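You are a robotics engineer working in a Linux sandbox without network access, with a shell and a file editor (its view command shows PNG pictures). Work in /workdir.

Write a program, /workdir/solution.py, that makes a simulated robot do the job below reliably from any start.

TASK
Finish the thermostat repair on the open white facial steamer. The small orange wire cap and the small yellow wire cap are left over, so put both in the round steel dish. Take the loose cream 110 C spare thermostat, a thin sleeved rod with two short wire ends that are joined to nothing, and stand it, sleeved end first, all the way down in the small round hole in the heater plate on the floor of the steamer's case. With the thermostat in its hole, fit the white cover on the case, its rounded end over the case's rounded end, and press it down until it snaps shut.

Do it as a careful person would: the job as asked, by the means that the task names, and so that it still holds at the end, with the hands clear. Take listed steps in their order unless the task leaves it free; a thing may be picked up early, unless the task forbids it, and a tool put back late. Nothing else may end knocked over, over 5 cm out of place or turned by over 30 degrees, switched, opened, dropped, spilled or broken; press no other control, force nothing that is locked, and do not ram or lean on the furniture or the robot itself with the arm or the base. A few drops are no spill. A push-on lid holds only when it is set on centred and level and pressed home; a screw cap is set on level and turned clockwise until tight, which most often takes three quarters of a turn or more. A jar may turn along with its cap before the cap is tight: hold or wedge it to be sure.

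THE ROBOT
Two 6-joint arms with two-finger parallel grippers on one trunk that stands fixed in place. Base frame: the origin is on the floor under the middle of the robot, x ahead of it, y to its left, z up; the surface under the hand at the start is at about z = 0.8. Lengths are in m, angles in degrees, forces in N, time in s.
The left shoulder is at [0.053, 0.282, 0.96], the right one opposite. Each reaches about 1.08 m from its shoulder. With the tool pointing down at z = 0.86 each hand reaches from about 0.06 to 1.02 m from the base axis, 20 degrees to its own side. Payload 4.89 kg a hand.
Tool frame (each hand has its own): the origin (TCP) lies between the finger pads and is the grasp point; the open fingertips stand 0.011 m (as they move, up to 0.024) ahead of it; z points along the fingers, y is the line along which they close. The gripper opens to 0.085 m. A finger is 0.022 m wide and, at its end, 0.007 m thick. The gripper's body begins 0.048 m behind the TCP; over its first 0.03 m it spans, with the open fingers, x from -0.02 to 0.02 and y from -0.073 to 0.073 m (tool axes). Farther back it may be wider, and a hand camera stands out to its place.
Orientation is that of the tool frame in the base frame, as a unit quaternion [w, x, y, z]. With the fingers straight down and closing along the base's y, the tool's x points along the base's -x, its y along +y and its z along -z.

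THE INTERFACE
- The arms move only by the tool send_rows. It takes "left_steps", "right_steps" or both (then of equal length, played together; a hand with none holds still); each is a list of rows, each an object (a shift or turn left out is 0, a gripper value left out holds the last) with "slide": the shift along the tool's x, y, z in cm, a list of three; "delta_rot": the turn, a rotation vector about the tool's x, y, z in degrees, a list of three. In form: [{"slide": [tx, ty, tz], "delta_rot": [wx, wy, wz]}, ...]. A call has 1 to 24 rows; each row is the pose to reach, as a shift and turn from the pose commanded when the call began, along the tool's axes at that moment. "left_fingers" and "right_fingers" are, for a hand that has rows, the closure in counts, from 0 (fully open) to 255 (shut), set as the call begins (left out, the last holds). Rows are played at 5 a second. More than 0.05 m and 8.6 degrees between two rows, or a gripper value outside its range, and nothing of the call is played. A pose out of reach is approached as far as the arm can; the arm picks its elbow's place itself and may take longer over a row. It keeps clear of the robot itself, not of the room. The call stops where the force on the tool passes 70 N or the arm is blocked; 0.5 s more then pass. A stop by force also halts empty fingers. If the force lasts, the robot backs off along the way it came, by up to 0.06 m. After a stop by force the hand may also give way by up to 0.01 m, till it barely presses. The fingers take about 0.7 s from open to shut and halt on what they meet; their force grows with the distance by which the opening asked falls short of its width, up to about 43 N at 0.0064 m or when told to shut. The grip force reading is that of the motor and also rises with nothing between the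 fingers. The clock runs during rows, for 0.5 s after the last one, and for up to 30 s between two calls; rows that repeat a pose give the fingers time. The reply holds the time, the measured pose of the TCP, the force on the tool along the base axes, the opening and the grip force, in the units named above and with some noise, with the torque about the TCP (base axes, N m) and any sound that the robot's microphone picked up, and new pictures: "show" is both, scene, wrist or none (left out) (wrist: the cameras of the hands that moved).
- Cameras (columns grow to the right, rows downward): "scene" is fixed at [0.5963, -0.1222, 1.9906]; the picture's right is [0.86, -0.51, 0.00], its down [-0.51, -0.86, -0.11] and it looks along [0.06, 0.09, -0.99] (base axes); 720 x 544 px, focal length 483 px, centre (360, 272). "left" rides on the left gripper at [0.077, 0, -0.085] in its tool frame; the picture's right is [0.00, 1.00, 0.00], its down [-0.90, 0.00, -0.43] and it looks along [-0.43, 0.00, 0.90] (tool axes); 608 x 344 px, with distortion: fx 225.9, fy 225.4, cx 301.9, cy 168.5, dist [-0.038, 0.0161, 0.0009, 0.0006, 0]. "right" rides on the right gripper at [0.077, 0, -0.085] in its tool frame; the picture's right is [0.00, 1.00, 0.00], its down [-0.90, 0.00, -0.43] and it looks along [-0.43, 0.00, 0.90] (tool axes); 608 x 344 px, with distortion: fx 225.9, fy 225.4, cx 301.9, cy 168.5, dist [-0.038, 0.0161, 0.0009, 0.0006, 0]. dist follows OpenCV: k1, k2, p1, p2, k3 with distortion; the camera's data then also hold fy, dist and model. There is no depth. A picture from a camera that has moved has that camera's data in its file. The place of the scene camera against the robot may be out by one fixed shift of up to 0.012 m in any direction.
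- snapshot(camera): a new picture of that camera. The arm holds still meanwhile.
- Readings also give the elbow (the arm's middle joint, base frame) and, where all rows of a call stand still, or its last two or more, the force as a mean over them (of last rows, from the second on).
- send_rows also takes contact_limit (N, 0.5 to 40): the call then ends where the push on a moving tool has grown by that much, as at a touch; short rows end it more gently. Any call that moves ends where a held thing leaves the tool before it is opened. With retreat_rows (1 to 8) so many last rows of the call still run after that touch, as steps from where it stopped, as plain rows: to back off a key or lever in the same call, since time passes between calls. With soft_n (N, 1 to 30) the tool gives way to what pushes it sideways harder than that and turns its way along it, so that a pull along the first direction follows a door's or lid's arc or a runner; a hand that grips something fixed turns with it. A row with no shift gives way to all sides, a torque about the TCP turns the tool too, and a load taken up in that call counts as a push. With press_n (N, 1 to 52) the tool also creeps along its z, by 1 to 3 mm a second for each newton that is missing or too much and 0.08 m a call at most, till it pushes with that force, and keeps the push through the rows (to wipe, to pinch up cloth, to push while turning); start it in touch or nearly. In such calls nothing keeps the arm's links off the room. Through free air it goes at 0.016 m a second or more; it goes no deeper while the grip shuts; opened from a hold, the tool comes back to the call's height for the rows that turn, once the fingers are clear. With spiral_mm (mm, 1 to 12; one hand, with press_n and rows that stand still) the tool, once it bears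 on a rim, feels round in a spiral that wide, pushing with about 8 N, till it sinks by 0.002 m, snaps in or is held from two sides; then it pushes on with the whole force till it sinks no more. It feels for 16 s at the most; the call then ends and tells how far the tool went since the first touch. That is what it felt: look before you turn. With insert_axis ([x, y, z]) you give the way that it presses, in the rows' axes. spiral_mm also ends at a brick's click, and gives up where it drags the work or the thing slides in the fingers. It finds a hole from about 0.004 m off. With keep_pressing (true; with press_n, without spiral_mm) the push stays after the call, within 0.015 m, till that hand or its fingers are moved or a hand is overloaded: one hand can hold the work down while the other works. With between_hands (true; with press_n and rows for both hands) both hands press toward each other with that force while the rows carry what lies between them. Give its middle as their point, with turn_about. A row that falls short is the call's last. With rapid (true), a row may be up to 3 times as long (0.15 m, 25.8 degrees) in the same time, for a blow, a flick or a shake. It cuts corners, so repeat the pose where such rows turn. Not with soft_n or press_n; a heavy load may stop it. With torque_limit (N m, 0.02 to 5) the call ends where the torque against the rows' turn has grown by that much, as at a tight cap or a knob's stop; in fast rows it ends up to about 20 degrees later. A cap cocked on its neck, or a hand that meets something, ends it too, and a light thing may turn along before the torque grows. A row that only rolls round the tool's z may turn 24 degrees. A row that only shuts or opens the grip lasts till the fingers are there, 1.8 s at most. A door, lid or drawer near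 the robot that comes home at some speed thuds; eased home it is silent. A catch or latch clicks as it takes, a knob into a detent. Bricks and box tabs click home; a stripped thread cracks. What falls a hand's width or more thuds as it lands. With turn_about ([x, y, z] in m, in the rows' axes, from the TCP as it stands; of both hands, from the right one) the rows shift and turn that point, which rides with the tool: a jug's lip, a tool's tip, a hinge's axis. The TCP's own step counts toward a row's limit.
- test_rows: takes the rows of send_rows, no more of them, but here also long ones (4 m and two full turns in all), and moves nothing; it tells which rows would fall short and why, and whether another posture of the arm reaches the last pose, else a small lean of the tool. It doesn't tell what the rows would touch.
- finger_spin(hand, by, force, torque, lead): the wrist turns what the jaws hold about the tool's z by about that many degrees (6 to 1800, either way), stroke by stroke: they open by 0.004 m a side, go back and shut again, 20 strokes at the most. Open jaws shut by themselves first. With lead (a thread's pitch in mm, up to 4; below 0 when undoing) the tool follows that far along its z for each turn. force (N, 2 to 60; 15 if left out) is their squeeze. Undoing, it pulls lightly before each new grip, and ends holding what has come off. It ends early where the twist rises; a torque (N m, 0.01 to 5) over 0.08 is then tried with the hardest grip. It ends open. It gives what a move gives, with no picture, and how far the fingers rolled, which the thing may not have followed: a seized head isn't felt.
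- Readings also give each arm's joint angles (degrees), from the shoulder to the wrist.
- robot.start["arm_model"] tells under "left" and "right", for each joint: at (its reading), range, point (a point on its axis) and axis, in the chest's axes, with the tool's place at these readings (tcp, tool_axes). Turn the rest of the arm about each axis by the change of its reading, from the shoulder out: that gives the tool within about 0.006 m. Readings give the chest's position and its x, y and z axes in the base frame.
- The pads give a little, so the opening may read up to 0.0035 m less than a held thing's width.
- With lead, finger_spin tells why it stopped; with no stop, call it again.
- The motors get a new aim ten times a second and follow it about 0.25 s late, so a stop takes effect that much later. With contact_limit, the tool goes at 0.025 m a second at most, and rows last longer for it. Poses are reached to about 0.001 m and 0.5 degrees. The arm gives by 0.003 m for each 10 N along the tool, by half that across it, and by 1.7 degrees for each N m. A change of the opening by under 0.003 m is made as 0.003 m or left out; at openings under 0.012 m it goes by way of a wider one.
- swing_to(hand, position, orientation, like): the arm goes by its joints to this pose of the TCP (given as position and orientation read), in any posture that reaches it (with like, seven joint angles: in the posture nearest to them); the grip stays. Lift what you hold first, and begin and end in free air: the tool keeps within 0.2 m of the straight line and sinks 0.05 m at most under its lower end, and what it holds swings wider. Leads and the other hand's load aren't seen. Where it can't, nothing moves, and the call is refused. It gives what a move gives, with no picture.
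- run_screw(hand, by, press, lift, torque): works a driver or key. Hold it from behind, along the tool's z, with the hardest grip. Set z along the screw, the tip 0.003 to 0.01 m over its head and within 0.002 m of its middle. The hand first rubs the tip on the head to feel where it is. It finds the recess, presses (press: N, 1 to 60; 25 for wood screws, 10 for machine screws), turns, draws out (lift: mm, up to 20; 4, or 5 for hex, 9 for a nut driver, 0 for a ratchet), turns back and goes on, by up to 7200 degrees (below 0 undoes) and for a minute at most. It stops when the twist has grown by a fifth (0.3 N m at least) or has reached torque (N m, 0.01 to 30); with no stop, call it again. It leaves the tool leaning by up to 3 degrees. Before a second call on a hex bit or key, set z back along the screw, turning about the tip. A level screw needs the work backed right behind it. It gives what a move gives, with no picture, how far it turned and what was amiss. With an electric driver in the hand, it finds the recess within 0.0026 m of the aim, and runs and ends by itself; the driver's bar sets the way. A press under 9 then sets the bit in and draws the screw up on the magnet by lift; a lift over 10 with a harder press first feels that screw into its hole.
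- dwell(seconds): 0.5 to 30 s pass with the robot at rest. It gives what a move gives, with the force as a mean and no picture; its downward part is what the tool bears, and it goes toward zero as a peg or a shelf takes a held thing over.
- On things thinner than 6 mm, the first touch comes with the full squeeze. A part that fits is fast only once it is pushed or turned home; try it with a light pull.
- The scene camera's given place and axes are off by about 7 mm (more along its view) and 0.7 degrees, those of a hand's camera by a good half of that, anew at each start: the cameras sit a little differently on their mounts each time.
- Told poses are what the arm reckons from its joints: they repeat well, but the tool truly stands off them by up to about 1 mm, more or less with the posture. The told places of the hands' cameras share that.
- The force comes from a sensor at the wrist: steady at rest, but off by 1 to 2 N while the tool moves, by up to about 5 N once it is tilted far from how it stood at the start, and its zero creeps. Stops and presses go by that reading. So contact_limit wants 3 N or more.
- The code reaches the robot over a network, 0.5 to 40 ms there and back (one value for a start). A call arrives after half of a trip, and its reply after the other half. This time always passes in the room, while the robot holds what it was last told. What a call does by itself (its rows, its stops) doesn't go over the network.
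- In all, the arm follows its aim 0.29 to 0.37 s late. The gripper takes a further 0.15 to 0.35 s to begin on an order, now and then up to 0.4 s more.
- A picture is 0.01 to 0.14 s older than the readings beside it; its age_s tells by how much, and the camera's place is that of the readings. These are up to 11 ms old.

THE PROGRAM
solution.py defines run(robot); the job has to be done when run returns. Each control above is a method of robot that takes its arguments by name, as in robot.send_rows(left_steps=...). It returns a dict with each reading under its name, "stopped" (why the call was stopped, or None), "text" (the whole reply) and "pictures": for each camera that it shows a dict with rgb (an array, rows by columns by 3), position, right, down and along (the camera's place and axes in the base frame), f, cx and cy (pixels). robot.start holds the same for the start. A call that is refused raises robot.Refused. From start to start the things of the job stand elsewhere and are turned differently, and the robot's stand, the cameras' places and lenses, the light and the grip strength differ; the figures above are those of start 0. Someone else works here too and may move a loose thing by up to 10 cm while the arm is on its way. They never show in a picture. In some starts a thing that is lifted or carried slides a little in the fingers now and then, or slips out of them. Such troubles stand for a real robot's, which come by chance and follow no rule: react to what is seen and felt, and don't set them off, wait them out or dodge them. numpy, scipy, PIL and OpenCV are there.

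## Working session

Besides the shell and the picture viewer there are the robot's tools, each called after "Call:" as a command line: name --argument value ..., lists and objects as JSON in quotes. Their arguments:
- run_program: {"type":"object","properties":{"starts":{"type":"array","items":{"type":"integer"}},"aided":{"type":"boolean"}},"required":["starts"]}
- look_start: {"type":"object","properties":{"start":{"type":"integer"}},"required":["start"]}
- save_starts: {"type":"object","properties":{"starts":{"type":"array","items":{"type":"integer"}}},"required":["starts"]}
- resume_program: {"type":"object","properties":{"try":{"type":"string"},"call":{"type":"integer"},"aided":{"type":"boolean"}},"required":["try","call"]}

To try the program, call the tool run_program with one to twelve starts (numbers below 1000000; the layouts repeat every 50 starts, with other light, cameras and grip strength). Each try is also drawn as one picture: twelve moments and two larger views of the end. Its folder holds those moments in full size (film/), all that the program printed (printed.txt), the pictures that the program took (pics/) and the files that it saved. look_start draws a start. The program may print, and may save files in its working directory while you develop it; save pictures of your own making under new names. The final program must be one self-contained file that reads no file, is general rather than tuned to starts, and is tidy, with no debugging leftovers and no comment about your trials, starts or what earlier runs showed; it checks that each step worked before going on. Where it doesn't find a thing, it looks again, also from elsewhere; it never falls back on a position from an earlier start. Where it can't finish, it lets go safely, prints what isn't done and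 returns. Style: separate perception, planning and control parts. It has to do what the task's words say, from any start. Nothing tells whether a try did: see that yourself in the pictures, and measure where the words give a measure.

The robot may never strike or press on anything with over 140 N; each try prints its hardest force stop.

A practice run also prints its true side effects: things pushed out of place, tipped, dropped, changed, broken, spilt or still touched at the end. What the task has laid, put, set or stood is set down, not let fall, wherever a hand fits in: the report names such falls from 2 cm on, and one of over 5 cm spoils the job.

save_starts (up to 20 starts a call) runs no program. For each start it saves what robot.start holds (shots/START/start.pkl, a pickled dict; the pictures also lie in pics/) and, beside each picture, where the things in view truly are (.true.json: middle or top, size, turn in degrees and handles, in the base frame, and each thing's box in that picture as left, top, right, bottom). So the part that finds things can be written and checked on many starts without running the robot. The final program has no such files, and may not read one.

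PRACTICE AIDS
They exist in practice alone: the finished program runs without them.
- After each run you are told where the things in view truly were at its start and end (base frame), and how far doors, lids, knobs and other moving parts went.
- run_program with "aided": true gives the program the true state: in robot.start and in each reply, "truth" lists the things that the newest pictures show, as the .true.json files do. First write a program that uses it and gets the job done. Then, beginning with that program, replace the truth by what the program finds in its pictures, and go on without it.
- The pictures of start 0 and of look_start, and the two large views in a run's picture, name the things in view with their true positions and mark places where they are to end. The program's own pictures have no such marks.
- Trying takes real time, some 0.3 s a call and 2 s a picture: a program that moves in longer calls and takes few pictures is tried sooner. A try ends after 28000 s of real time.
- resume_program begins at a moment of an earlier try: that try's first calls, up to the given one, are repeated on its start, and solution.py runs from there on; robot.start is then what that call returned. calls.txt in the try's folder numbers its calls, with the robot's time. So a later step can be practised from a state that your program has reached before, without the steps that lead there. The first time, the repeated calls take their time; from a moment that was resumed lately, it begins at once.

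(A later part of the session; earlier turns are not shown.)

```bash
cd /workdir && ls && wc -l src/*.py && cat build.sh && cat src/0_head.py src/1_shapes.py
```

```text
build.sh
dev
pics
runs
shots
solution.py
src
src_old4
start0
view
  118 src/0_head.py
   84 src/1_shapes.py
  120 src/2a_camera.py
  105 src/2b_outline.py
  139 src/2c_small.py
   76 src/2d_things.py
  287 src/3_planning.py
  256 src/4_control.py
  390 src/5_job.py
 1575 total
#!/bin/sh
cd /workdir; cat src/*.py > dev/sol.py; cat dev/sol.py dev/trace.py $1 > solution.py
"""Finish the thermostat repair on the facial steamer.

The wire caps go into the steel dish, the spare thermostat into the heater hole, and the
cover onto the case.  Parts: geometry, the known shapes, perception, planning, control, job.
Lengths are in metres and angles in degrees, in the robot's base frame.
"""
import itertools
from dataclasses import dataclass, replace

import cv2
import numpy as np
from scipy.optimize import least_squares
from scipy.spatial.transform import Rotation


class Trouble(Exception):
    """A step did not work out; the message says what was seen or felt."""


# ---------------------------------------------------------------------------------------
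# Geometry
# ---------------------------------------------------------------------------------------

UP = np.array([0.0, 0.0, 1.0])
FINGERS_DOWN = np.diag([-1.0, 1.0, -1.0])


def unit(vector):
    return vector / np.linalg.norm(vector, axis=-1, keepdims=True)


def wrap(angle):
    return (angle + 180.0) % 360.0 - 180.0


def bearing(vector):
    return np.degrees(np.arctan2(vector[1], vector[0]))


def direction(heading):
    return np.array([np.cos(np.radians(heading)), np.sin(np.radians(heading)), 0.0])


def rotation(vector):
    return Rotation.from_rotvec(vector, degrees=True).as_matrix()


def rotation_vector(matrix):
    return Rotation.from_matrix(matrix).as_rotvec(degrees=True)


def swing(start, end):
    """The rotation vector of the shortest turn from one direction to another."""
    axis = np.cross(start, end)
    sine = np.linalg.norm(axis)
    return axis * np.degrees(np.arctan2(sine, start @ end)) / max(sine, 1e-12)


def downward(heading, lean=0.0, toward=None):
    """Tool axes with the fingers down and the camera facing `heading`.

    The fingers are then leaned to point toward `toward`, which is the heading if left out.
    """
    toward = heading if toward is None else toward
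    return rotation(lean * direction(toward - 90)) @ rotation(heading * UP) @ FINGERS_DOWN


def robust_fit(misses, start, spread, noise):
    """The values, expected within `spread` of zero, for which most misses are within noise."""
    def residuals(values):
        miss = misses(values) / noise
        return np.append(np.sign(miss) * np.sqrt(np.log1p(miss ** 2)), values / spread)

    return least_squares(residuals, start, x_scale=spread).x


@dataclass(frozen=True)
class Pose:
    """A frame: its origin and its axes as the columns of a matrix."""
    origin: np.ndarray
    axes: np.ndarray

    @staticmethod
    def level(origin, heading):
        return Pose(np.asarray(origin, float), rotation(heading * UP))

    @staticmethod
    def placing(local, point, axes):
        """The frame with these axes that has its point `local` at `point`."""
        return Pose(point - axes @ np.asarray(local, float), axes)

    @property
    def heading(self):
        return bearing(self.axes[:, 0])

    def world(self, local):
        return self.origin + np.asarray(local, float) @ self.axes.T

    def local(self, point):
        return (np.asarray(point, float) - self.origin) @ self.axes

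    def shifted(self, shift):
        return Pose(self.origin + shift, self.axes)

    def at_height(self, z):
        return self.shifted((z - self.origin[2]) * UP)

    def toward(self, other, share):
        turn = rotation_vector(other.axes @ self.axes.T)
        return Pose(self.origin + share * (other.origin - self.origin), rotation(share * turn) @ self.axes)

    def inverse(self):
        return Pose(-self.origin @ self.axes, self.axes.T)

    def __matmul__(self, other):
        return Pose(self.world(other.origin), self.axes @ other.axes)


# ---------------------------------------------------------------------------------------
# The shapes of the things
# ---------------------------------------------------------------------------------------

@dataclass(frozen=True, eq=False)
class Shape:
    """A level outline with its outward normals, and the wall above it as (scale, height)."""
    points: np.ndarray
    normals: np.ndarray
    wall: np.ndarray

    @staticmethod
    def from_edges(edges, wall=((1.0, 0.0),), spacing=0.004):
        """Builds it of polygonal lines on the side y > 0, from +x to -x, and their mirror."""
        points, normals = [], []
        for start, end in (pair for edge in edges for pair in itertools.pairwise(np.array(edge))):
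            count = max(1, round(np.linalg.norm(end - start) / spacing))
            along = unit(end - start)
            points += [[*(start + (end - start) * (k + 0.5) / count), 0] for k in range(count)]
            normals += [[along[1], -along[0], 0]] * count
        mirrored = [np.vstack([half, np.multiply(half, [1, -1, 1])]) for half in (points, normals)]
        return Shape(*mirrored, np.array(wall))

    @staticmethod
    def circle(radius):
        return Shape.from_edges([[radius * direction(a)[:2] for a in range(0, 181, 5)]])

    def silhouette(self, eye):
        """For each point of the outline, the point of its wall that stands out farthest."""
        scale, height = self.wall.T
        levels = self.points[:, None] * scale[:, None] + UP * height[:, None]
        outward = np.sum((levels - eye) * self.normals[:, None], axis=2) / (eye[2] - height)
        return levels[np.arange(len(levels)), np.argmax(outward, axis=1)]


@dataclass(frozen=True)
class Rod:
    """A small cylinder with the ranges of its hue, saturation and brightness."""
    name: str
    length: float
    width: float
    hue: tuple
    saturation: tuple
    brightness: float


BENCH_Z = 0.80

# The frames of the case and the cover have x toward the rounded nose.  The case's is in the
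# plane of its rim, the cover's in that of its lower edge, just over the other when it is on.
RIM = Shape.from_edges((
    ((0.1066, 0.0089), (0.1056, 0.0160), (0.1037, 0.0257), (0.0997, 0.0344), (0.0942, 0.0426),
     (0.0872, 0.0490), (0.0798, 0.0533), (0.0729, 0.0567), (0.0201, 0.0668), (-0.1019, 0.0889)),
    ((-0.1135, 0.0560), (-0.1125, 0.0400), (-0.1117, 0.0200), (-0.1117, 0.0))))
RIM_Z = 0.945
COVER = Shape.from_edges((
    ((0.1085, 0.0083), (0.1076, 0.0153), (0.1056, 0.0256), (0.1024, 0.0334), (0.0976, 0.0412),
     (0.0921, 0.0477), (0.0852, 0.0521), (0.0754, 0.0574), (0.0245, 0.0678), (-0.0976, 0.0893)),
    ((-0.1097, 0.0570), (-0.1088, 0.0410), (-0.1082, 0.0200), (-0.1083, 0.0))),
    wall=((1.0, 0.0), (0.993, 0.008), (0.943, 0.016), (0.85, 0.020)))
COVER_FEET = 0.009          # below its lower edge
COVER_TOP = 0.0215
SEAT = Pose.level([0.0, 0.0, 0.002], 0)

DISH_RADIUS = 0.075
DISH = Shape.circle(DISH_RADIUS)
DISH_RIM_Z = 0.842
DISH_FLOOR_Z = 0.814

CAP = Rod("wire cap", 0.030, 0.009,                     # orange or yellow
          hue=(18, 65), saturation=(0.5, 1), brightness=0.35)
THERMOSTAT = Rod("spare thermostat", 0.034, 0.007,      # the size is that of its sleeve
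                 hue=(30, 85), saturation=(0, 0.36), brightness=0.55)
THERMOSTAT_TIP = 0.006                                  # the bare metal beyond the sleeve

HOLE = np.array([0.0166, -0.028, -0.094])       # its mouth, in the case's frame
HOLE_RADIUS = 0.005
HOLE_DEPTH = 0.032


# Boxes round the case with its controls and round the nozzle, in the case's frame.
STEAMER = np.array([[[-0.115, -0.115, -0.2], [0.112, 0.115, 0.0]],
                    [[-0.350, -0.035, -0.2], [-0.110, 0.035, -0.02]]])
```

```bash
cd /workdir && cat src/3_planning.py src/4_control.py
```

```text
# ---------------------------------------------------------------------------------------
# Planning: arms and routes
# ---------------------------------------------------------------------------------------

# Places in the tool frame.
CAMERA = np.array([0.077, 0.0, -0.085])
SIGHT = np.array([-0.21, 0.0, 0.98])        # the line of sight that the fingers leave most free
FINGERTIPS = 0.024                          # ahead of the TCP, when the fingers are nearly shut
FINGER_CORNERS = np.array([[0.011, 0.0, FINGERTIPS], [-0.011, 0.0, FINGERTIPS]])
WRIST = np.array([0.0, 0.0, -0.242])        # where the last two axes of the arm meet
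HAND = np.array([[x, side * y, z] for side in (-1, 1) for x, y, z in (
    (0.0, 0.02, FINGERTIPS), (0.0, 0.05, 0.01), (0.0, 0.073, -0.05), (0.10, 0.03, -0.07))])

WRIST_LINK = 0.10
WRIST_RADIUS = 0.055
ARM_REACH = 0.81    # of upper arm and forearm, with the elbow still a little bent

FULL_OPENING = 0.085
LOW_TRAVEL_Z = 0.89
LAMP_Z = 1.20       # behind the steamer a lamp hangs over the bench, down to about this height


def finger_counts(opening):
    return int(round(np.interp(opening, [0, 0.0059, 0.0149, 0.0285, FULL_OPENING],
                               [255, 235, 210, 170, 0])))


@dataclass(frozen=True)
class Arm:
    """What is needed of an arm's build to keep its elbow and wrist within their ranges."""
    base: np.ndarray
    wrist_offset: float

    @staticmethod
    def from_model(model, chest):
        base = np.array(model["point"][0], float)
        offset = (np.array(model["tcp"]) - base) @ np.array(model["axis"][1])
        return Arm(base + chest, -np.sign(base[1]) * abs(offset))

    @property
    def side(self):
        return np.sign(self.base[1])

    @property
    def parking(self):
        return Pose(np.array([0.36, 0.56 * self.side, 1.15]), downward(0))

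    def plane(self, point):
        """The heading of the arm's plane when its hand is at the point."""
        reach = (point - self.base)[:2]
        sine = np.clip(self.wrist_offset / np.linalg.norm(reach), -1, 1)
        return bearing(reach) - np.degrees(np.arcsin(sine))

    def overreach(self, pose):
        """The level shift by which the pose lies beyond the arm's reach."""
        wrist = pose.world(WRIST)
        outward = direction(self.plane(wrist))
        link = WRIST_LINK * unit(np.cross(pose.axes[:, 2], np.cross(UP, outward)))
        span = wrist - link - self.base
        return outward * max(0.0, span @ outward - np.sqrt(max(0.0, ARM_REACH ** 2 - span[2] ** 2)))

    def reaches(self, pose):
        return np.linalg.norm(self.overreach(pose)) < 0.001

    def _lean_and_heading(self, pose):
        lean = swing(-UP, pose.axes[:, 2])
        heading = bearing((rotation(lean).T @ pose.axes @ FINGERS_DOWN)[:, 0])
        plane = self.plane(pose.origin)
        return lean, plane + wrap(heading - plane)

    def line(self, start, end, step, turn=7.0):
        """Poses along a straight line, turning the way that the wrist's range allows."""
        (lean0, heading0), (lean1, heading1) = map(self._lean_and_heading, (start, end))
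        angle = np.hypot(np.linalg.norm(lean1 - lean0), heading1 - heading0)
        count = int(np.ceil(max(np.linalg.norm(end.origin - start.origin) / step, angle / turn, 1)))
        return [Pose(start.origin + t * (end.origin - start.origin),
                     rotation(lean0 + t * (lean1 - lean0))
                     @ downward(heading0 + t * (heading1 - heading0)))
                for t in np.arange(1, count + 1) / count]

    def path(self, waypoints, step, turn=7.0):
        return [pose for start, end in itertools.pairwise(waypoints)
                for pose in self.line(start, end, step, turn)]

    def postures(self, point, headings):
        """Tool axes for work at the point: upright first, then leaning to reach far or near."""
        plane = self.plane(point)
        outward = 1 if np.linalg.norm((point - self.base)[:2]) > 0.55 else -1
        return [downward(heading, outward * lean, plane)
                for lean in (0, 8, 16, 24, 32) for heading in headings]


@dataclass(frozen=True)
class Room:
    """What the hands keep clear of on their ways: the steamer, and the lamp behind it."""
    case: Pose

    def _under_lamp(self, pose):
        """How far the wrist reaches in behind the steamer, and how far above the lamp's height."""
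        wrist = pose.world(WRIST)
        return wrist[0] - (self.case.origin[0] + 0.135), wrist[2] + WRIST_RADIUS - LAMP_Z

    def _hits_steamer(self, pose, body):
        points = self.case.local(pose.world(body))[:, None]
        return np.all((points > STEAMER[:, 0] - 0.02) & (points < STEAMER[:, 1] + 0.02), axis=2).any()

    def is_clear(self, pose, body):
        return not self._hits_steamer(pose, body) and min(self._under_lamp(pose)) < 0.03

    def _way_up(self, arm, pose, z):
        """Waypoints up to the height, backing out from under the lamp where that is needed."""
        way = [pose.at_height(z)]
        behind, above = self._under_lamp(way[0])
        if min(behind, above) > 0:
            way = [pose.at_height(max(pose.origin[2], z - above)), way[0].shifted([-behind, 0, 0])]
        return [pose] + [waypoint.shifted(-arm.overreach(waypoint)) for waypoint in way]

    def routes(self, arm, start, goal, body):
        """Lists of waypoints to the goal: those round the steamer first, then one over it."""
        hang = -min((body @ pose.axes[2]).min() for pose in (start, goal))
        lowest = max(LOW_TRAVEL_Z, start.origin[2], goal.origin[2])
        for z in (lowest, max(lowest, RIM_Z + 0.03 + hang)):
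            out, back = self._way_up(arm, start, z), self._way_up(arm, goal, z)
            middle = arm.line(out[-1], back[-1], 0.01)
            nearest = min(middle, key=lambda pose: np.linalg.norm(pose.origin - self.case.origin))
            away = (nearest.origin - self.case.origin) * [1, 1, 0]
            detour = nearest.shifted(0.25 * direction(bearing(away)) - away)
            for between in ([], [detour]):
                waypoints = out + between + back[::-1]
                if not any(self._hits_steamer(pose, body) for pose in arm.path(waypoints[1:-1], 0.02)):
                    yield without_repeats(waypoints)[1:]


def without_repeats(poses):
    return poses[:1] + [b for a, b in itertools.pairwise(poses)
                        if not (np.allclose(a.origin, b.origin, atol=2e-4) and np.allclose(a.axes, b.axes))]


# ---------------------------------------------------------------------------------------
# Planning: where to look from and how to grip
# ---------------------------------------------------------------------------------------

def viewpoint(target, distance, axes):
    """The tool pose from which the hand's camera sees the target at that distance."""
    return Pose.placing(CAMERA + distance * SIGHT, target, axes)


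def viewpoints(arm, target, distance, heading=None):
    """Such poses in their order of preference."""
    heading = arm.plane(target) if heading is None else heading
    return [viewpoint(target, distance + farther, axes)
            for farther in (0.0, 0.08) for turn in (0, -45, 45, -90, 90)
            for axes in arm.postures(target, [heading + turn])]


def overview_poses(arm):
    """Poses from which the hand's camera sees its half of the bench."""
    return [Pose(np.array([x, y * arm.side, 1.16]), downward(heading * arm.side, lean))
            for x, y, heading, lean in ((0.40, 0.45, -40, -10), (0.42, 0.22, 0, 0),
                                        (0.42, 0.16, -85, -12), (0.60, 0.22, -30, 10),
                                        (0.62, 0.42, 0, 0))]


def ring_poses(arm, target):
    """Views of the target in many orientations, on which a camera can be calibrated."""
    plane = arm.plane(target)
    return [viewpoint(target, distance,
                      downward(plane + arm.side * heading, lean, plane + arm.side * toward))
            for heading, lean, toward, distance in (
                (-110, 0, 0, 0.26), (-110, 25, -110, 0.26), (-55, -12, -55, 0.24), (0, 25, 0, 0.26),
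                (0, -12, 0, 0.22), (55, 15, -40, 0.26), (110, 25, 110, 0.26), (110, 0, 0, 0.24),
                (160, 0, 0, 0.24))]


def cap_grasps(arm, cap):
    """Tool poses with the fingertips on either side of the cap."""
    plane = arm.plane(cap.origin)
    headings = sorted((cap.heading, cap.heading + 180), key=lambda h: abs(wrap(h - plane)))
    return [Pose.placing([0, 0, FINGERTIPS - CAP.width / 2], cap.origin, axes)
            for axes in arm.postures(cap.origin, headings)]


def dish_places(arm, dish, side):
    """Tool poses with the fingertips on the floor of the dish, to one side of its middle."""
    plane = arm.plane(dish.origin)
    spot = dish.at_height(DISH_FLOOR_Z).origin + side * 0.017 * direction(plane + 90)
    return [Pose.placing([0, 0, FINGERTIPS], spot, axes)
            for axes in arm.postures(spot, [plane, plane - 45, plane + 45])]


# The thermostat's frame in the hand that lifts it off the bench by its sleeve, and in the
# hand that then takes it over by its wires.
BY_SLEEVE = Pose(np.array([-0.010, 0.0, FINGERTIPS - 0.0032]), FINGERS_DOWN)
BY_WIRES = Pose(np.array([0.0065, 0.0, 0.049]), np.array([[0.0, 1, 0], [0, 0, -1], [-1, 0, 0]]))
TIP = np.array([-THERMOSTAT.length / 2 - THERMOSTAT_TIP, 0.0, 0.0])     # in its own frame


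def handover_poses(giver, dish):
    """The poses of giver and taker, leaning toward each other over a free part of the bench."""
    def room_from_dish(place):      # also behind the rod, as the giver's camera sees it
        return min(np.linalg.norm(place[:2] - [0, 0.08 * giver.side] - dish.origin[:2]), 0.18)

    place = max((np.array([0.40, y * giver.side, 0.93]) for y in (0.18, 0.26, 0.0)), key=room_from_dish)
    give = Pose(place, downward(-90 * giver.side, 45))
    take = Pose.placing(BY_WIRES.origin, give.world(BY_SLEEVE.origin), downward(0, 45, 90 * giver.side))
    return give, take


def lay_down_pose(arm, spot):
    """The tool pose in which a thermostat held by its wires lies as flat as it can at the spot."""
    return Pose.placing(BY_WIRES.world(TIP), spot, downward(90 * arm.side, -60))


def insertion_pose(case, rod):
    """The tool pose that has the rod, given in the tool frame, upright at the hole's mouth."""
    axes = downward(case.heading - 79)      # the hand fits between the wires this way round
    axes = rotation(swing(axes @ rod.axes[:, 0], UP)) @ axes
    return Pose.placing(rod.world(TIP), case.world(HOLE), axes)


def search_offsets():
    """Level shifts in rings round the aim, nearest first."""
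    return [radius * direction(360 * k / count)
            for radius, count in ((0.0, 1), (0.0025, 6), (0.005, 10)) for k in range(count)]


# The cover is too wide for one hand, and droops from its small catch.  So it is only slid by
# the catch, and is carried between the open fingertips of both hands, which lean toward its
# ends.  These are the frames of the tools in that of the cover.
AT_CATCH = Pose(np.array([0.1184, 0.0, FINGERTIPS - COVER_FEET]), downward(180))
AT_NOSE = Pose.placing([0.011, 0, 0.022], [0.1060, 0, 0.0035], downward(0, -33))
AT_REAR = Pose.placing([0.011, 0, 0.021], [-0.1075, 0, 0.0035], downward(180, -33))
END_OPENINGS = (0.04, 0.05)
CARRY_Z = RIM_Z + COVER_FEET + 0.02


def beside_catch(cover):
    """The tool pose from which the open fingers slide in on either side of the catch."""
    return cover @ AT_CATCH.shifted([0.0055, 0, 0])


def beside_ends(cover, gap, height=0.0):
    """The tool poses that stand off the cover's nose and off its rear by the gap."""
    return cover @ AT_NOSE.shifted([gap, 0, height]), cover @ AT_REAR.shifted([-gap, 0, height])


def above_ends(cover):
    """Tool poses that look at the ends: the one at the nose is higher than the steamer."""
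    return beside_ends(cover, 0.04, 0.17)[0], beside_ends(cover, 0.03, 0.10)[1]


def alongside(case, cover):
    """The place for the cover on its side of the steamer, near enough for both hands."""
    side = np.sign(case.local(cover.origin)[1])
    return (case @ Pose.level([-0.197, 0.171 * side, 0], -2 * side)).at_height(BENCH_Z + COVER_FEET)


def drawing_route(cover, place):
    """Tool poses that slide the cover into line with the place, and then along that line.

    The nose is lifted a little on the way, so that it rides over the edge of a mat.
    """
    heel = np.array([COVER.points[:, 0].min(), 0, -COVER_FEET])
    nose_up = Pose.placing(heel, heel, rotation([0, -2.0, 0]))
    in_line = place.shifted(min(0.0, place.local(cover.origin)[0]) * place.axes[:, 0])
    return [pose @ nose_up @ AT_CATCH for pose in (cover, in_line, place)]


def carrying_route(cover, case):
    """Poses of the cover: up beside the steamer, across, and down to just over the rim."""
    seat = case @ SEAT
    return [cover.shifted(0.03 * cover.axes[:, 0]).at_height(CARRY_Z), seat.at_height(CARRY_Z),
            seat.at_height(RIM_Z + COVER_FEET + 0.004)]


def cover_misfit(place, cover):
    """How far the cover's outline lies from the place at most, seen from above."""
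    return np.linalg.norm((cover.world(COVER.points) - place.world(COVER.points))[:, :2], axis=1).max()


def pressing_poses(arm, case):
    """Tool poses with the shut fingertips on the middle of the seated cover."""
    middle = (case @ SEAT).world([-0.013, 0, COVER_TOP])
    return [Pose.placing([0, 0, FINGERTIPS], middle, downward(heading))
            for heading in (case.heading - 90, arm.plane(middle))]


# ---------------------------------------------------------------------------------------
# Control
# ---------------------------------------------------------------------------------------

ROWS_PER_CALL = 24
FREE_FORCE = 15.0       # the most that the wrist's sensor reads when nothing is in the way
ROUGHLY = 0.005         # how near is near enough in free air
SQUEEZE = 14.0


def play(paths, **options):
    """Plays a list of poses for one hand or for each, and tells whether that was stopped."""
    robot = next(iter(paths)).robot
    for first in range(0, max(map(len, paths.values())), ROWS_PER_CALL):
        parts = {hand: poses[first:first + ROWS_PER_CALL] for hand, poses in paths.items()}
        rows = {hand.name + "_steps": hand.rows(part) for hand, part in parts.items()}
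        try:
            reply = robot.send_rows(**rows, **options)
        except robot.Refused as refusal:
            raise Trouble(f"a move was refused: {refusal}") from refusal
        for hand, part in parts.items():
            hand.take_in(reply, part)
        if reply["stopped"]:
            return True
    return False


@dataclass(frozen=True)
class Load:
    """A held thing: its points in the tool frame, the range of its width, and a resting place."""
    name: str
    points: np.ndarray
    widths: tuple
    rest: Pose


class Hand:
    """One arm with its gripper and camera.  `aim` is the pose last commanded."""

    def __init__(self, robot, name, readings):
        self.robot, self.name, self.readings = robot, name, readings
        self.arm = Arm.from_model(robot.start["arm_model"][name], readings["chest position"])
        self.aim = self.pose
        self.mount, self.gains = np.zeros(6), np.ones(3)
        self.load = None
        self.heard_snap = False

    @property
    def pose(self):
        w, x, y, z = self.readings[self.name + "_orientation"]
        return Pose(np.array(self.readings[self.name + "_position"], float),
                    Rotation.from_quat([x, y, z, w]).as_matrix())

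    @property
    def opening(self):
        return self.readings[self.name + "_gripper_width"]

    @property
    def body(self):
        return np.vstack([HAND, self.load.points]) if self.load else HAND

    def rows(self, poses):
        return [{"slide": (100 * self.aim.local(pose.origin)).tolist(),
                 "delta_rot": rotation_vector(self.aim.axes.T @ pose.axes).tolist()}
                for pose in poses]

    def take_in(self, reply, poses):
        """Notes what came of playing the poses.  After a stop the aim lies on the way to them."""
        self.readings.update(reply)
        self.heard_snap |= "snap" in str(reply.get("heard"))
        way = self.arm.path([self.aim, *poses], step=0.0003, turn=0.1) if reply["stopped"] else poses[-1:]
        body = self.pose.world(HAND)
        self.aim = min(way, key=lambda pose: np.linalg.norm(pose.world(HAND) - body))
        if self.load and self.opening < self.load.widths[0]:
            lost, self.load = self.load, None
            raise Trouble(f"the {lost.name} slipped out of the {self.name} hand")

    def _play(self, poses, opening=None, **options):
        if opening is not None:
            options[self.name + "_fingers"] = finger_counts(opening)
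        return play({self: poses}, **options)

    def can_follow(self, waypoints):
        if not all(map(self.arm.reaches, waypoints)):
            return False
        poses = self.arm.path([self.aim, *waypoints], step=0.25, turn=45)
        try:
            reply = self.robot.test_rows(**{self.name + "_steps": self.rows(poses)})
        except self.robot.Refused:
            return False
        return not any("fall short" in key for key in reply)

    def move(self, goal, step=0.04, opening=None, within=0.0013):
        """Goes straight to the pose through free air, and backs off from anything that it meets."""
        start, step = self.aim, min(step, 0.025) if self.load else step
        for still_settling in (True, False, False, False):
            if self._play(self.arm.line(self.aim, goal, step) + [goal], opening):
                self.aim = self.pose
                raise Trouble(f"the {self.name} hand was stopped: {self.readings['stopped']}")
            if np.linalg.norm(self.readings[self.name + "_ft_force"]) > FREE_FORCE:
                self._play(self.arm.line(self.aim, start, 0.01)[:4])
                raise Trouble(f"the {self.name} hand met something")
            miss = np.linalg.norm(self.pose.origin - goal.origin)
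            turned = np.linalg.norm(rotation_vector(self.pose.axes @ goal.axes.T)) > 1.0
            if miss < within and not turned:
                return
            if not still_settling:
                self.aim = self.pose if turned else Pose(self.pose.origin, goal.axes)
        if miss > within + 0.002:
            raise Trouble(f"the {self.name} hand fell short of its goal")

    def settle(self, goal):
        """Goes to the pose; where the wrist sticks short of its heading, it comes at it anew."""
        for turn in (0.7, -0.7, 0.7, -0.7, 0.7):
            self.move(goal)
            if abs(wrap(self.pose.heading - goal.heading)) < 0.12:
                return
            self.move(Pose(goal.origin, rotation(turn * UP) @ goal.axes))
        self.move(goal)

    def travel(self, room, goals, above=0.0, opening=None):
        """Goes to the first of the goals that it can reach, or stops that far above it."""
        for goal in goals:
            hover = goal.shifted(above * UP)
            for route in room.routes(self.arm, self.aim, hover, self.body):
                if room.is_clear(hover, self.body) and self.can_follow([*route, goal]):
                    for waypoint in route:
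                        self.move(waypoint, opening=opening, within=ROUGHLY)
                    if above:
                        self.move(hover)
                    return goal
        raise Trouble(f"the {self.name} hand has no way to its goal")

    def park(self, room):
        """Goes out of the other hand's way.  Until the room is known, the hand is high above it."""
        goal = self.arm.parking
        if np.linalg.norm(self.aim.origin - goal.origin) > 0.01:
            routes = room.routes(self.arm, self.aim, goal, self.body) if room else ()
            for waypoint in next(iter(routes), [goal]):
                self.move(waypoint, within=ROUGHLY)

    def feel(self, shift, force=3.0):
        """Moves slowly by at most `shift`, and tells whether something was touched."""
        poses = self.arm.line(self.aim, self.aim.shifted(shift), step=0.004)
        return self._play(poses, contact_limit=force)

    def creep(self, goal):
        """Goes slowly to the pose where room is tight, and stops at a touch."""
        if self._play(self.arm.line(self.aim, goal, step=0.005, turn=1.5), contact_limit=7.0):
            raise Trouble(f"the {self.name} hand was stopped: {self.readings['stopped']}")

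    def nudge(self, shift):
        self.move(self.aim.shifted(shift), step=0.015)

    def press(self, force):
        self._play([self.aim] * 4, press_n=force)

    def grip(self, opening):
        """Sets the fingers, which lets go of any load, and gives the opening that they reach."""
        self.load = None
        self._play([self.aim], opening)
        return self.opening

    def pinch(self, name, widths, opening=0.0):
        """Shuts the fingers, and checks by their opening that they hold the thing."""
        before = self.opening
        if not widths[0] < self.grip(opening) < widths[1]:
            self.grip(before)
            raise Trouble(f"the {self.name} hand did not get hold of the {name}")

    def take(self, load, opening=0.0):
        self.pinch(load.name, load.widths, opening)
        self.load = load

    def let_go(self):
        self.grip(self.opening + 0.012)

    def look(self):
        reply = self.robot.snapshot(camera=self.name)
        self.readings.update(reply)
        view = View.from_picture(reply["pictures"][self.name], self.opening)
        return view.corrected(self.mount, self.gains)

    def look_from(self, poses):
        """Views from those of the poses, all high over the bench, that the arm can reach."""
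        views = []
        for pose in poses:
            if self.can_follow([pose]):
                self.move(pose, opening=FULL_OPENING, within=ROUGHLY)
                views.append(self.look())
        return views

    def calibrate(self, views):
        """Calibrates the camera on its first views, and gives them corrected."""
        mount, gains = calibrate_mount(views), calibrate_colours(views)
        self.mount, self.gains = self.mount + mount, self.gains * gains
        return [view.corrected(mount, gains) for view in views]


class Pair:
    """The two hands, carrying a thing between them."""

    def __init__(self, front, back):
        self.hands = front, back

    @property
    def span(self):
        return np.linalg.norm(self.hands[0].pose.origin - self.hands[1].pose.origin)

    @property
    def pose(self):
        """The frame midway between the hands, with x toward the front one."""
        front, back = (hand.pose for hand in self.hands)
        x = unit(front.origin - back.origin)
        z = unit(np.cross(x, front.axes[:, 1] - back.axes[:, 1]))
        return Pose((front.origin + back.origin) / 2, np.column_stack([x, np.cross(z, x), z]))

    def _paths(self, frames):
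        grasps = {hand: self.pose.inverse() @ hand.aim for hand in self.hands}
        return {hand: [frame @ grasp for frame in frames] for hand, grasp in grasps.items()}

    def _line(self, goal, step):
        start = self.pose
        count = int(np.linalg.norm(goal.origin - start.origin) / step) + 1
        return [start.toward(goal, k / count) for k in range(1, count + 1)]

    def can_follow(self, frames):
        return all(hand.can_follow(poses) for hand, poses in self._paths(frames).items())

    def spread(self, distance):
        """Moves the hands apart by the distance, or together."""
        shift = distance / 2 * self.pose.axes[:, 0]
        play({hand: [hand.aim.shifted(sign * share * shift) for share in (0.25, 0.5, 0.75, 1)]
              for hand, sign in zip(self.hands, (1, -1))})

    def take(self, span):
        """Closes in until the thing, which is expected to keep the hands that far apart, is held."""
        self.spread(span + 0.002 - self.span)
        play({hand: [hand.aim] * 8 for hand in self.hands}, between_hands=True, press_n=SQUEEZE)
        if abs(self.span - span) > 0.005:
            raise Trouble("the hands did not get hold of what they should carry")

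    def carry(self, goal):
        span = self.span
        paths = self._paths(self._line(goal, 0.012) + [goal])
        if play(paths, between_hands=True, press_n=SQUEEZE) or self.span < span - 0.004:
            raise Trouble("the hands lost their hold on the way")

    def set_down(self, reach):
        """Sinks by at most the reach, until the thing is borne."""
        play(self._paths(self._line(self.pose.shifted(-reach * UP), 0.002)), contact_limit=3.0)

    def let_go(self):
        self.spread(0.026)
```

```bash
cd /workdir && cat src/5_job.py
```

```text
# ---------------------------------------------------------------------------------------
# The job
# ---------------------------------------------------------------------------------------

TRIES = 8


class Job:
    """The steps of the repair, with what has been seen of the bench so far."""

    def __init__(self, robot):
        readings = dict(robot.start)
        self.hands = [Hand(robot, name, readings) for name in ("left", "right")]
        self.overview = []
        self.room = self.dish = None
        self.thermostat_stood = self.cover_laid = False

    @property
    def case(self):
        return self.room.case

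    def hands_for(self, point):
        """The hand on the point's side of the bench, and the other, which it sends out of the way."""
        hand, other = self.hands if point[1] > self.case.origin[1] - 0.03 else self.hands[::-1]
        other.park(self.room)
        return hand, other

    def clear_hands(self):
        """Sets down what the hands hold, and parks them."""
        for hand in sorted(self.hands, key=lambda hand: hand.load is not None):
            if hand.load:
                hand.travel(self.room, [hand.load.rest], above=0.04)
                hand.feel(-0.06 * UP)
                hand.let_go()
            hand.park(self.room)

    # -- Looking ------------------------------------------------------------------------

    def look_over_bench(self, hand):
        views = hand.look_from(overview_poses(hand.arm))
        hand.park(self.room)
        return views

    def survey(self):
        """Finds the steamer, and calibrates the hand cameras on views of it."""
        self.clear_hands()
        seen = [self.look_over_bench(hand) for hand in self.hands]
        rough, score = search_outline(seen[0] + seen[1], RIM, RIM_Z, BENCH_AREA, ALL_HEADINGS)
        note("rough", rough, score)
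        self.overview = []
        for hand, views in zip(self.hands, seen):
            views += hand.look_from(ring_poses(hand.arm, rough.origin))
            hand.park(self.room)
            self.overview += hand.calibrate(views)
        case = find_case(self.overview, around(rough.origin, 0.05))
        if case is None:
            raise Trouble("the open steamer was not found")
        self.room = Room(case)

    def find(self, name, finder):
        """Finds a thing in the last views of the whole bench, or else in new ones."""
        found = finder(self.overview, BENCH_AREA) if self.overview else None
        if found is None:
            self.clear_hands()
            self.overview = [view for hand in self.hands for view in self.look_over_bench(hand)]
            found = finder(self.overview, BENCH_AREA)
        if found is None:
            raise Trouble(f"the {name} was not found")
        note("found", name, found)
        return found

    def look_at(self, hand, place, distance, heading=None):
        hand.travel(self.room, viewpoints(hand.arm, place, distance, heading),
                    opening=None if hand.load else FULL_OPENING)
        return hand.look()

    def look_closely(self, hand, name, finder, place, distance, heading=None):
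        """Looks where a thing was last seen, following it if it has moved; gives pose and view."""
        heading = hand.arm.plane(place) if heading is None else heading
        for farther, turn in ((0.0, 0), (0.07, 50), (0.07, -50)):
            view = self.look_at(hand, place, distance + farther, heading + turn)
            found = finder([view], around(place, 0.15))
            if found is not None and (farther or np.linalg.norm(found.origin - place) > 0.05):
                place = found.origin
                view = self.look_at(hand, place, distance, heading + turn)
                found = finder([view], around(place, 0.05))
            note("close", name, found)
            if found is not None:
                return found, view
        self.overview = []
        raise Trouble(f"the {name} is no longer where it was seen")

    def measure_case(self, hand, turn):
        case, view = self.look_closely(hand, "steamer", find_case, self.case.origin, 0.22,
                                       self.case.heading + turn)
        self.room = Room(case)
        return view

    def touch_bench(self, hand, reach, lift):
        """Lowers the fingertips until they touch the bench or the mat, and lifts them just off it."""
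        touched = hand.feel(-reach * UP)
        note("bench", hand.pose)
        if not touched or hand.pose.world(FINGER_CORNERS)[:, 2].min() > BENCH_Z + 0.010:
            raise Trouble("the fingers did not come down on the bench")
        hand.move(hand.aim.at_height(hand.pose.origin[2] + lift))

    # -- The wire caps ------------------------------------------------------------------

    def measure_dish(self, hand):
        """Gives the number of caps in the dish."""
        try:
            self.dish, view = self.look_closely(hand, "dish", find_dish, self.dish.origin, 0.20)
        except Trouble:
            self.dish = None
            raise
        return count_caps_in_dish(view, self.dish)

    def pick_cap(self):
        def finder(views, area):
            return find_loose_cap(views, area, self.case, self.dish)

        rough = self.find("wire cap", finder)
        hand, _ = self.hands_for(rough.origin)
        cap, _ = self.look_closely(hand, "wire cap", finder, rough.origin, 0.19)
        hand.travel(self.room, cap_grasps(hand.arm, cap), above=0.03, opening=0.026)
        self.touch_bench(hand, 0.045, lift=0.001)
        hand.take(Load("wire cap", HAND[:1], (0.006, 0.016), hand.aim), opening=0.004)
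        note("gripped", hand.pose, hand.opening)
        return hand

    def put_cap_in_dish(self, hand):
        for _ in range(TRIES):
            side = -1 if self.measure_dish(hand) else 1
            hand.travel(self.room, dish_places(hand.arm, self.dish, side), above=0.04)
            touched = hand.feel(-0.05 * UP)
            note("down", hand.pose, hand.opening)
            if touched and find_dish([hand.look()], around(self.dish.origin, 0.01)):
                hand.let_go()
                return
        raise Trouble("the wire cap did not come down in the dish")

    def stow_caps(self):
        self.dish = self.dish or self.find("dish", find_dish)
        hand, _ = self.hands_for(self.dish.origin)
        for _ in range(2 - self.measure_dish(hand)):
            hand = self.pick_cap()
            self.put_cap_in_dish(hand)
        if self.measure_dish(hand) < 2:
            raise Trouble("there are not two wire caps to be seen in the dish")

    # -- The thermostat -----------------------------------------------------------------

    def pick_thermostat(self):
        """Lifts it by its sleeve; gives the hand that holds it, and the other."""
        def finder(views, area):
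            return find_thermostat(views, area, self.case)

        rough = self.find("thermostat", finder)
        hand, other = self.hands_for(rough.origin)
        rough, view = self.look_closely(hand, "thermostat", finder, rough.origin, 0.17)
        sleeve = measure_thermostat(view, rough)
        if sleeve is None:
            self.overview = []
            raise Trouble("what was taken for the thermostat does not look like it")
        note("sleeve", sleeve)
        hand.travel(self.room, [sleeve @ BY_SLEEVE.inverse()], above=0.03, opening=0.028)
        self.touch_bench(hand, 0.045, lift=0.001)
        hand.take(Load("thermostat", BY_SLEEVE.world([TIP, -2 * TIP]), (0.004, 0.009), hand.aim))
        note("gripped", hand.pose, hand.opening)
        return hand, other

    def hand_over(self, giver, taker):
        """Passes the thermostat on, so that it sticks out along the fingers, held by its wires."""
        give, take = handover_poses(giver.arm, self.dish)
        short = take.shifted(-0.06 * take.axes[:, 2])
        rest = lay_down_pose(taker.arm, giver.load.rest.world(BY_SLEEVE.origin))
        giver.travel(self.room, [give])
        taker.travel(self.room, [short], opening=0.026)
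        taker.move(take, step=0.02)
        try:
            taker.take(Load("thermostat", BY_WIRES.world([TIP]), (0.0005, 0.004), rest))
        except Trouble:
            taker.move(short, step=0.02)
            raise
        note("wires", taker.pose, taker.opening)
        giver.grip(0.028)
        giver.nudge(-0.04 * give.axes[:, 2])

    def measure_held_thermostat(self, watcher, holder):
        """Its frame in the tool frame of the hand that holds it."""
        expected = holder.pose @ BY_WIRES
        watcher.move(viewpoint(expected.origin, 0.18, watcher.aim.axes), opening=FULL_OPENING)
        rod, score = fit_sleeve(watcher.look(), expected, 0.012, range(-20, 21))
        note("rod", holder.pose.inverse() @ rod, score, rotation_vector(expected.axes.T @ rod.axes).round(1))
        if score < 0.5:
            raise Trouble("the thermostat is not to be seen in the hand")
        return holder.pose.inverse() @ rod

    def sink_thermostat(self, hand, mouth):
        """Lowers it until it sinks no more, and gives the depth of its tip under the mouth."""
        depth = -np.inf
        for force in (3.0, 4.0, 4.0, 4.0):
            before = depth
            if not hand.feel((mouth.origin[2] - HOLE_DEPTH - 0.012 - hand.aim.origin[2]) * UP, force):
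                raise Trouble("the thermostat met nothing where the hole should be")
            depth = mouth.origin[2] - hand.pose.origin[2]
            note("depth", hand.pose, depth)
            if not 0.004 < depth < HOLE_DEPTH - 0.003 or depth < before + 0.001:
                break
        return depth

    def insert_thermostat(self, hand, rod):
        """Feels for the hole, and lets go only where the rod has gone down to its bottom."""
        mouth = insertion_pose(self.case, rod)
        hand.travel(self.room, [mouth], above=0.14)
        try:
            hand.move(mouth.shifted(0.05 * UP), step=0.02)
            for offset in search_offsets():
                hand.move(mouth.shifted(offset).at_height(hand.aim.origin[2]))
                if self.sink_thermostat(hand, mouth) > HOLE_DEPTH - 0.006:
                    hand.let_go()
                    self.thermostat_stood = True
                    return
                hand.move(hand.aim.at_height(max(mouth.origin[2], hand.aim.origin[2]) + 0.004), step=0.015)
            raise Trouble("the thermostat did not find the hole")
        finally:
            hand.move(hand.aim.at_height(mouth.origin[2] + 0.14), step=0.015)

    def fit_thermostat(self):
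        if not self.thermostat_stood:
            giver, taker = self.pick_thermostat()
            self.hand_over(giver, taker)
            rod = self.measure_held_thermostat(giver, taker)
            giver.park(self.room)
            self.measure_case(taker, -79)
            self.insert_thermostat(taker, rod)
        view = self.measure_case(self.hands_for(self.case.world(HOLE))[0], -140)
        note("plain", hole_plainness([view], self.case))
        if hole_plainness([view], self.case) > 0.5:
            self.thermostat_stood = False
            raise Trouble("the hole still looks empty")

    # -- The cover ----------------------------------------------------------------------

    def slide_cover(self, hand, cover, route):
        """From beside the catch, moves in to the cover's wall, shuts, and follows the route."""
        try:
            hand.move(hand.aim.shifted(-0.008 * cover.axes[:, 0]), step=0.003)
            hand.pinch("cover", (0.008, 0.012))
            note("gripped", hand.pose, hand.opening)
            for pose in route:
                hand.creep(pose)
            hand.settle(route[-1])
            hand.feel(-0.008 * UP)
            note("slid", hand.pose, hand.opening)
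        finally:
            hand.grip(0.025)
            hand.nudge(0.08 * UP)

    def draw_cover_alongside(self):
        """Slides it over the bench to where both hands reach it, and gives that place."""
        rough = self.find("cover", find_cover)
        hand, _ = self.hands_for(rough.origin)
        cover, _ = self.look_closely(hand, "cover", find_cover, rough.origin, 0.22, rough.heading - 90)
        place = alongside(self.case, cover)
        if cover_misfit(place, cover) > 0.005:
            hand.travel(self.room, [beside_catch(cover)], above=0.04, opening=0.022)
            self.touch_bench(hand, 0.05, lift=0.0005)
            self.overview = []
            self.slide_cover(hand, cover, drawing_route(cover, place))
            hand.move((place @ AT_CATCH).shifted(-0.1 * place.axes[:, 0]).at_height(CARRY_Z + 0.03))
        return place

    def reach_for_ends(self, pair, place):
        """Brings the hands down at the ends of the cover, if it still lies at the place."""
        for hand, pose, opening in list(zip(pair.hands, above_ends(place), END_OPENINGS))[::-1]:
            hand.travel(self.room, [pose], opening=opening)
        cover = measure_cover([hand.look() for hand in pair.hands], place)
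        note("staged", place, cover, cover and rotation_vector(place.axes.T @ cover.axes).round(1), truth(pair.hands[0].robot, "cover"))
        if cover is None or cover_misfit(place, cover) > 0.008:
            raise Trouble("the cover is not where it was drawn to")
        cover = Pose.level(cover.origin, cover.heading)
        for hand, pose in zip(pair.hands, beside_ends(cover, 0.01, 0.015)):
            hand.creep(pose)
            self.touch_bench(hand, 0.025, lift=0.0005)

    def carry_cover(self, pair):
        """Lifts it, sees how it is held, and sets it on the case."""
        pair.take(np.linalg.norm(AT_NOSE.origin - AT_REAR.origin))
        note("span", pair.span, pair.pose)
        pair.carry(pair.pose.shifted(0.02 * UP))
        expected = pair.pose @ Pose.level(-(AT_NOSE.origin + AT_REAR.origin) / 2, 0)
        cover = measure_cover([hand.look() for hand in pair.hands], expected)
        note("held", cover, cover and pair.pose.inverse() @ cover, cover and rotation_vector(pair.pose.axes.T @ cover.axes).round(2), truth(pair.hands[0].robot, "cover"))
        route = cover and [pose @ cover.inverse() @ pair.pose for pose in carrying_route(cover, self.case)]
        if not route or not pair.can_follow(route):
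            pair.set_down(0.025)
            raise Trouble("the cover cannot be carried as it is held")
        for pose in route + route[-1:]:
            pair.carry(pose)
            note("carried", pair.span, (pair.pose.origin - pose.origin).round(4), wrap(pair.pose.heading - pose.heading), truth(pair.hands[0].robot, "cover"))
        pair.set_down(COVER_FEET + 0.002)
        note("laid", pair.span, (pair.pose.origin - pose.origin).round(4), pair.hands[0].readings["left_ft_force"], pair.hands[0].readings["right_ft_force"], truth(pair.hands[0].robot, "cover"))
        self.cover_laid = True

    def lay_cover(self, nose_hand, rear_hand):
        self.measure_case(nose_hand, -90)
        pair = Pair(nose_hand, rear_hand)
        place = self.draw_cover_alongside()
        try:
            self.reach_for_ends(pair, place)
            self.carry_cover(pair)
        finally:
            pair.let_go()
            for hand in pair.hands:
                hand.move(hand.aim.at_height(max(hand.aim.origin[2] + 0.03, CARRY_Z + 0.02)), step=0.02)

    def look_at_cover_on_case(self, hand):
        for turn in (0, 50, -50):
            view = self.look_at(hand, self.case.origin, 0.22, self.case.heading - 90 + turn)
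            if looks_open(view, self.case):
                self.cover_laid = False
                break
            cover = find_cover_on_case(view, self.case)
            note("seat", cover and self.case.inverse() @ cover, cover and cover_misfit(self.case, cover), truth(hand.robot, "cover"))
            if cover is not None:
                return cover
        raise Trouble("the cover is not to be seen on the case")

    def slide_cover_home(self, hand, cover):
        """Takes the cover by its catch where it lies askew on the rim, and slides it into its seat."""
        z = RIM_Z + FINGERTIPS + 0.001
        hand.travel(self.room, [beside_catch(cover).at_height(z)], above=0.04, opening=0.018)
        if hand.feel(-0.04 * UP):
            hand.move(hand.aim.at_height(hand.pose.origin[2] + 0.001))
        self.slide_cover(hand, cover, [(self.case @ AT_CATCH).at_height(hand.aim.origin[2] + 0.001)])

    def press_cover(self, hand):
        """Presses on it with growing force, if it lies low enough, until it snaps."""
        top = hand.travel(self.room, pressing_poses(hand.arm, self.case), above=0.03, opening=0.0)
        hand.heard_snap = False
        hand.feel(-0.036 * UP)
        note("top", hand.pose.origin[2] - top.origin[2])
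        if abs(hand.pose.origin[2] - top.origin[2]) < 0.005:
            for force in (20, 32, 42, 52):
                if not hand.heard_snap:
                    hand.press(force)
        hand.move(top.shifted(0.04 * UP), step=0.015)
        return hand.heard_snap

    def fit_cover(self):
        hand, other = self.hands_for(self.case.world(AT_CATCH.origin))
        if not self.cover_laid:
            self.lay_cover(hand, other)
            other.park(self.room)
        for _ in range(TRIES):
            cover = self.look_at_cover_on_case(hand)
            if cover_misfit(self.case, cover) < 0.0025 and self.press_cover(hand):
                return
            self.slide_cover_home(hand, cover)
        raise Trouble("the cover did not snap shut")

    # -- The whole ----------------------------------------------------------------------

    def attempt(self, step):
        """Tries a step several times, with empty hands each time; tells whether it worked."""
        for _ in range(TRIES):
            try:
                self.clear_hands()
                step()
                return True
            except Trouble as trouble:
                print(f"Trouble: {trouble}.")
        return False


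def run(robot):
    job = Job(robot)
    steps = [("find the open steamer", job.survey),
             ("put both wire caps in the dish", job.stow_caps),
             ("stand the spare thermostat in the hole", job.fit_thermostat),
             ("fit the cover and snap it shut", job.fit_cover)]
    while steps and job.attempt(steps[0][1]):
        print(f"Done: {steps.pop(0)[0]}.")
    if not job.attempt(job.clear_hands):
        print("Not done: clear the hands.")
    for task, _ in steps:
        print(f"Not done: {task}.")
```

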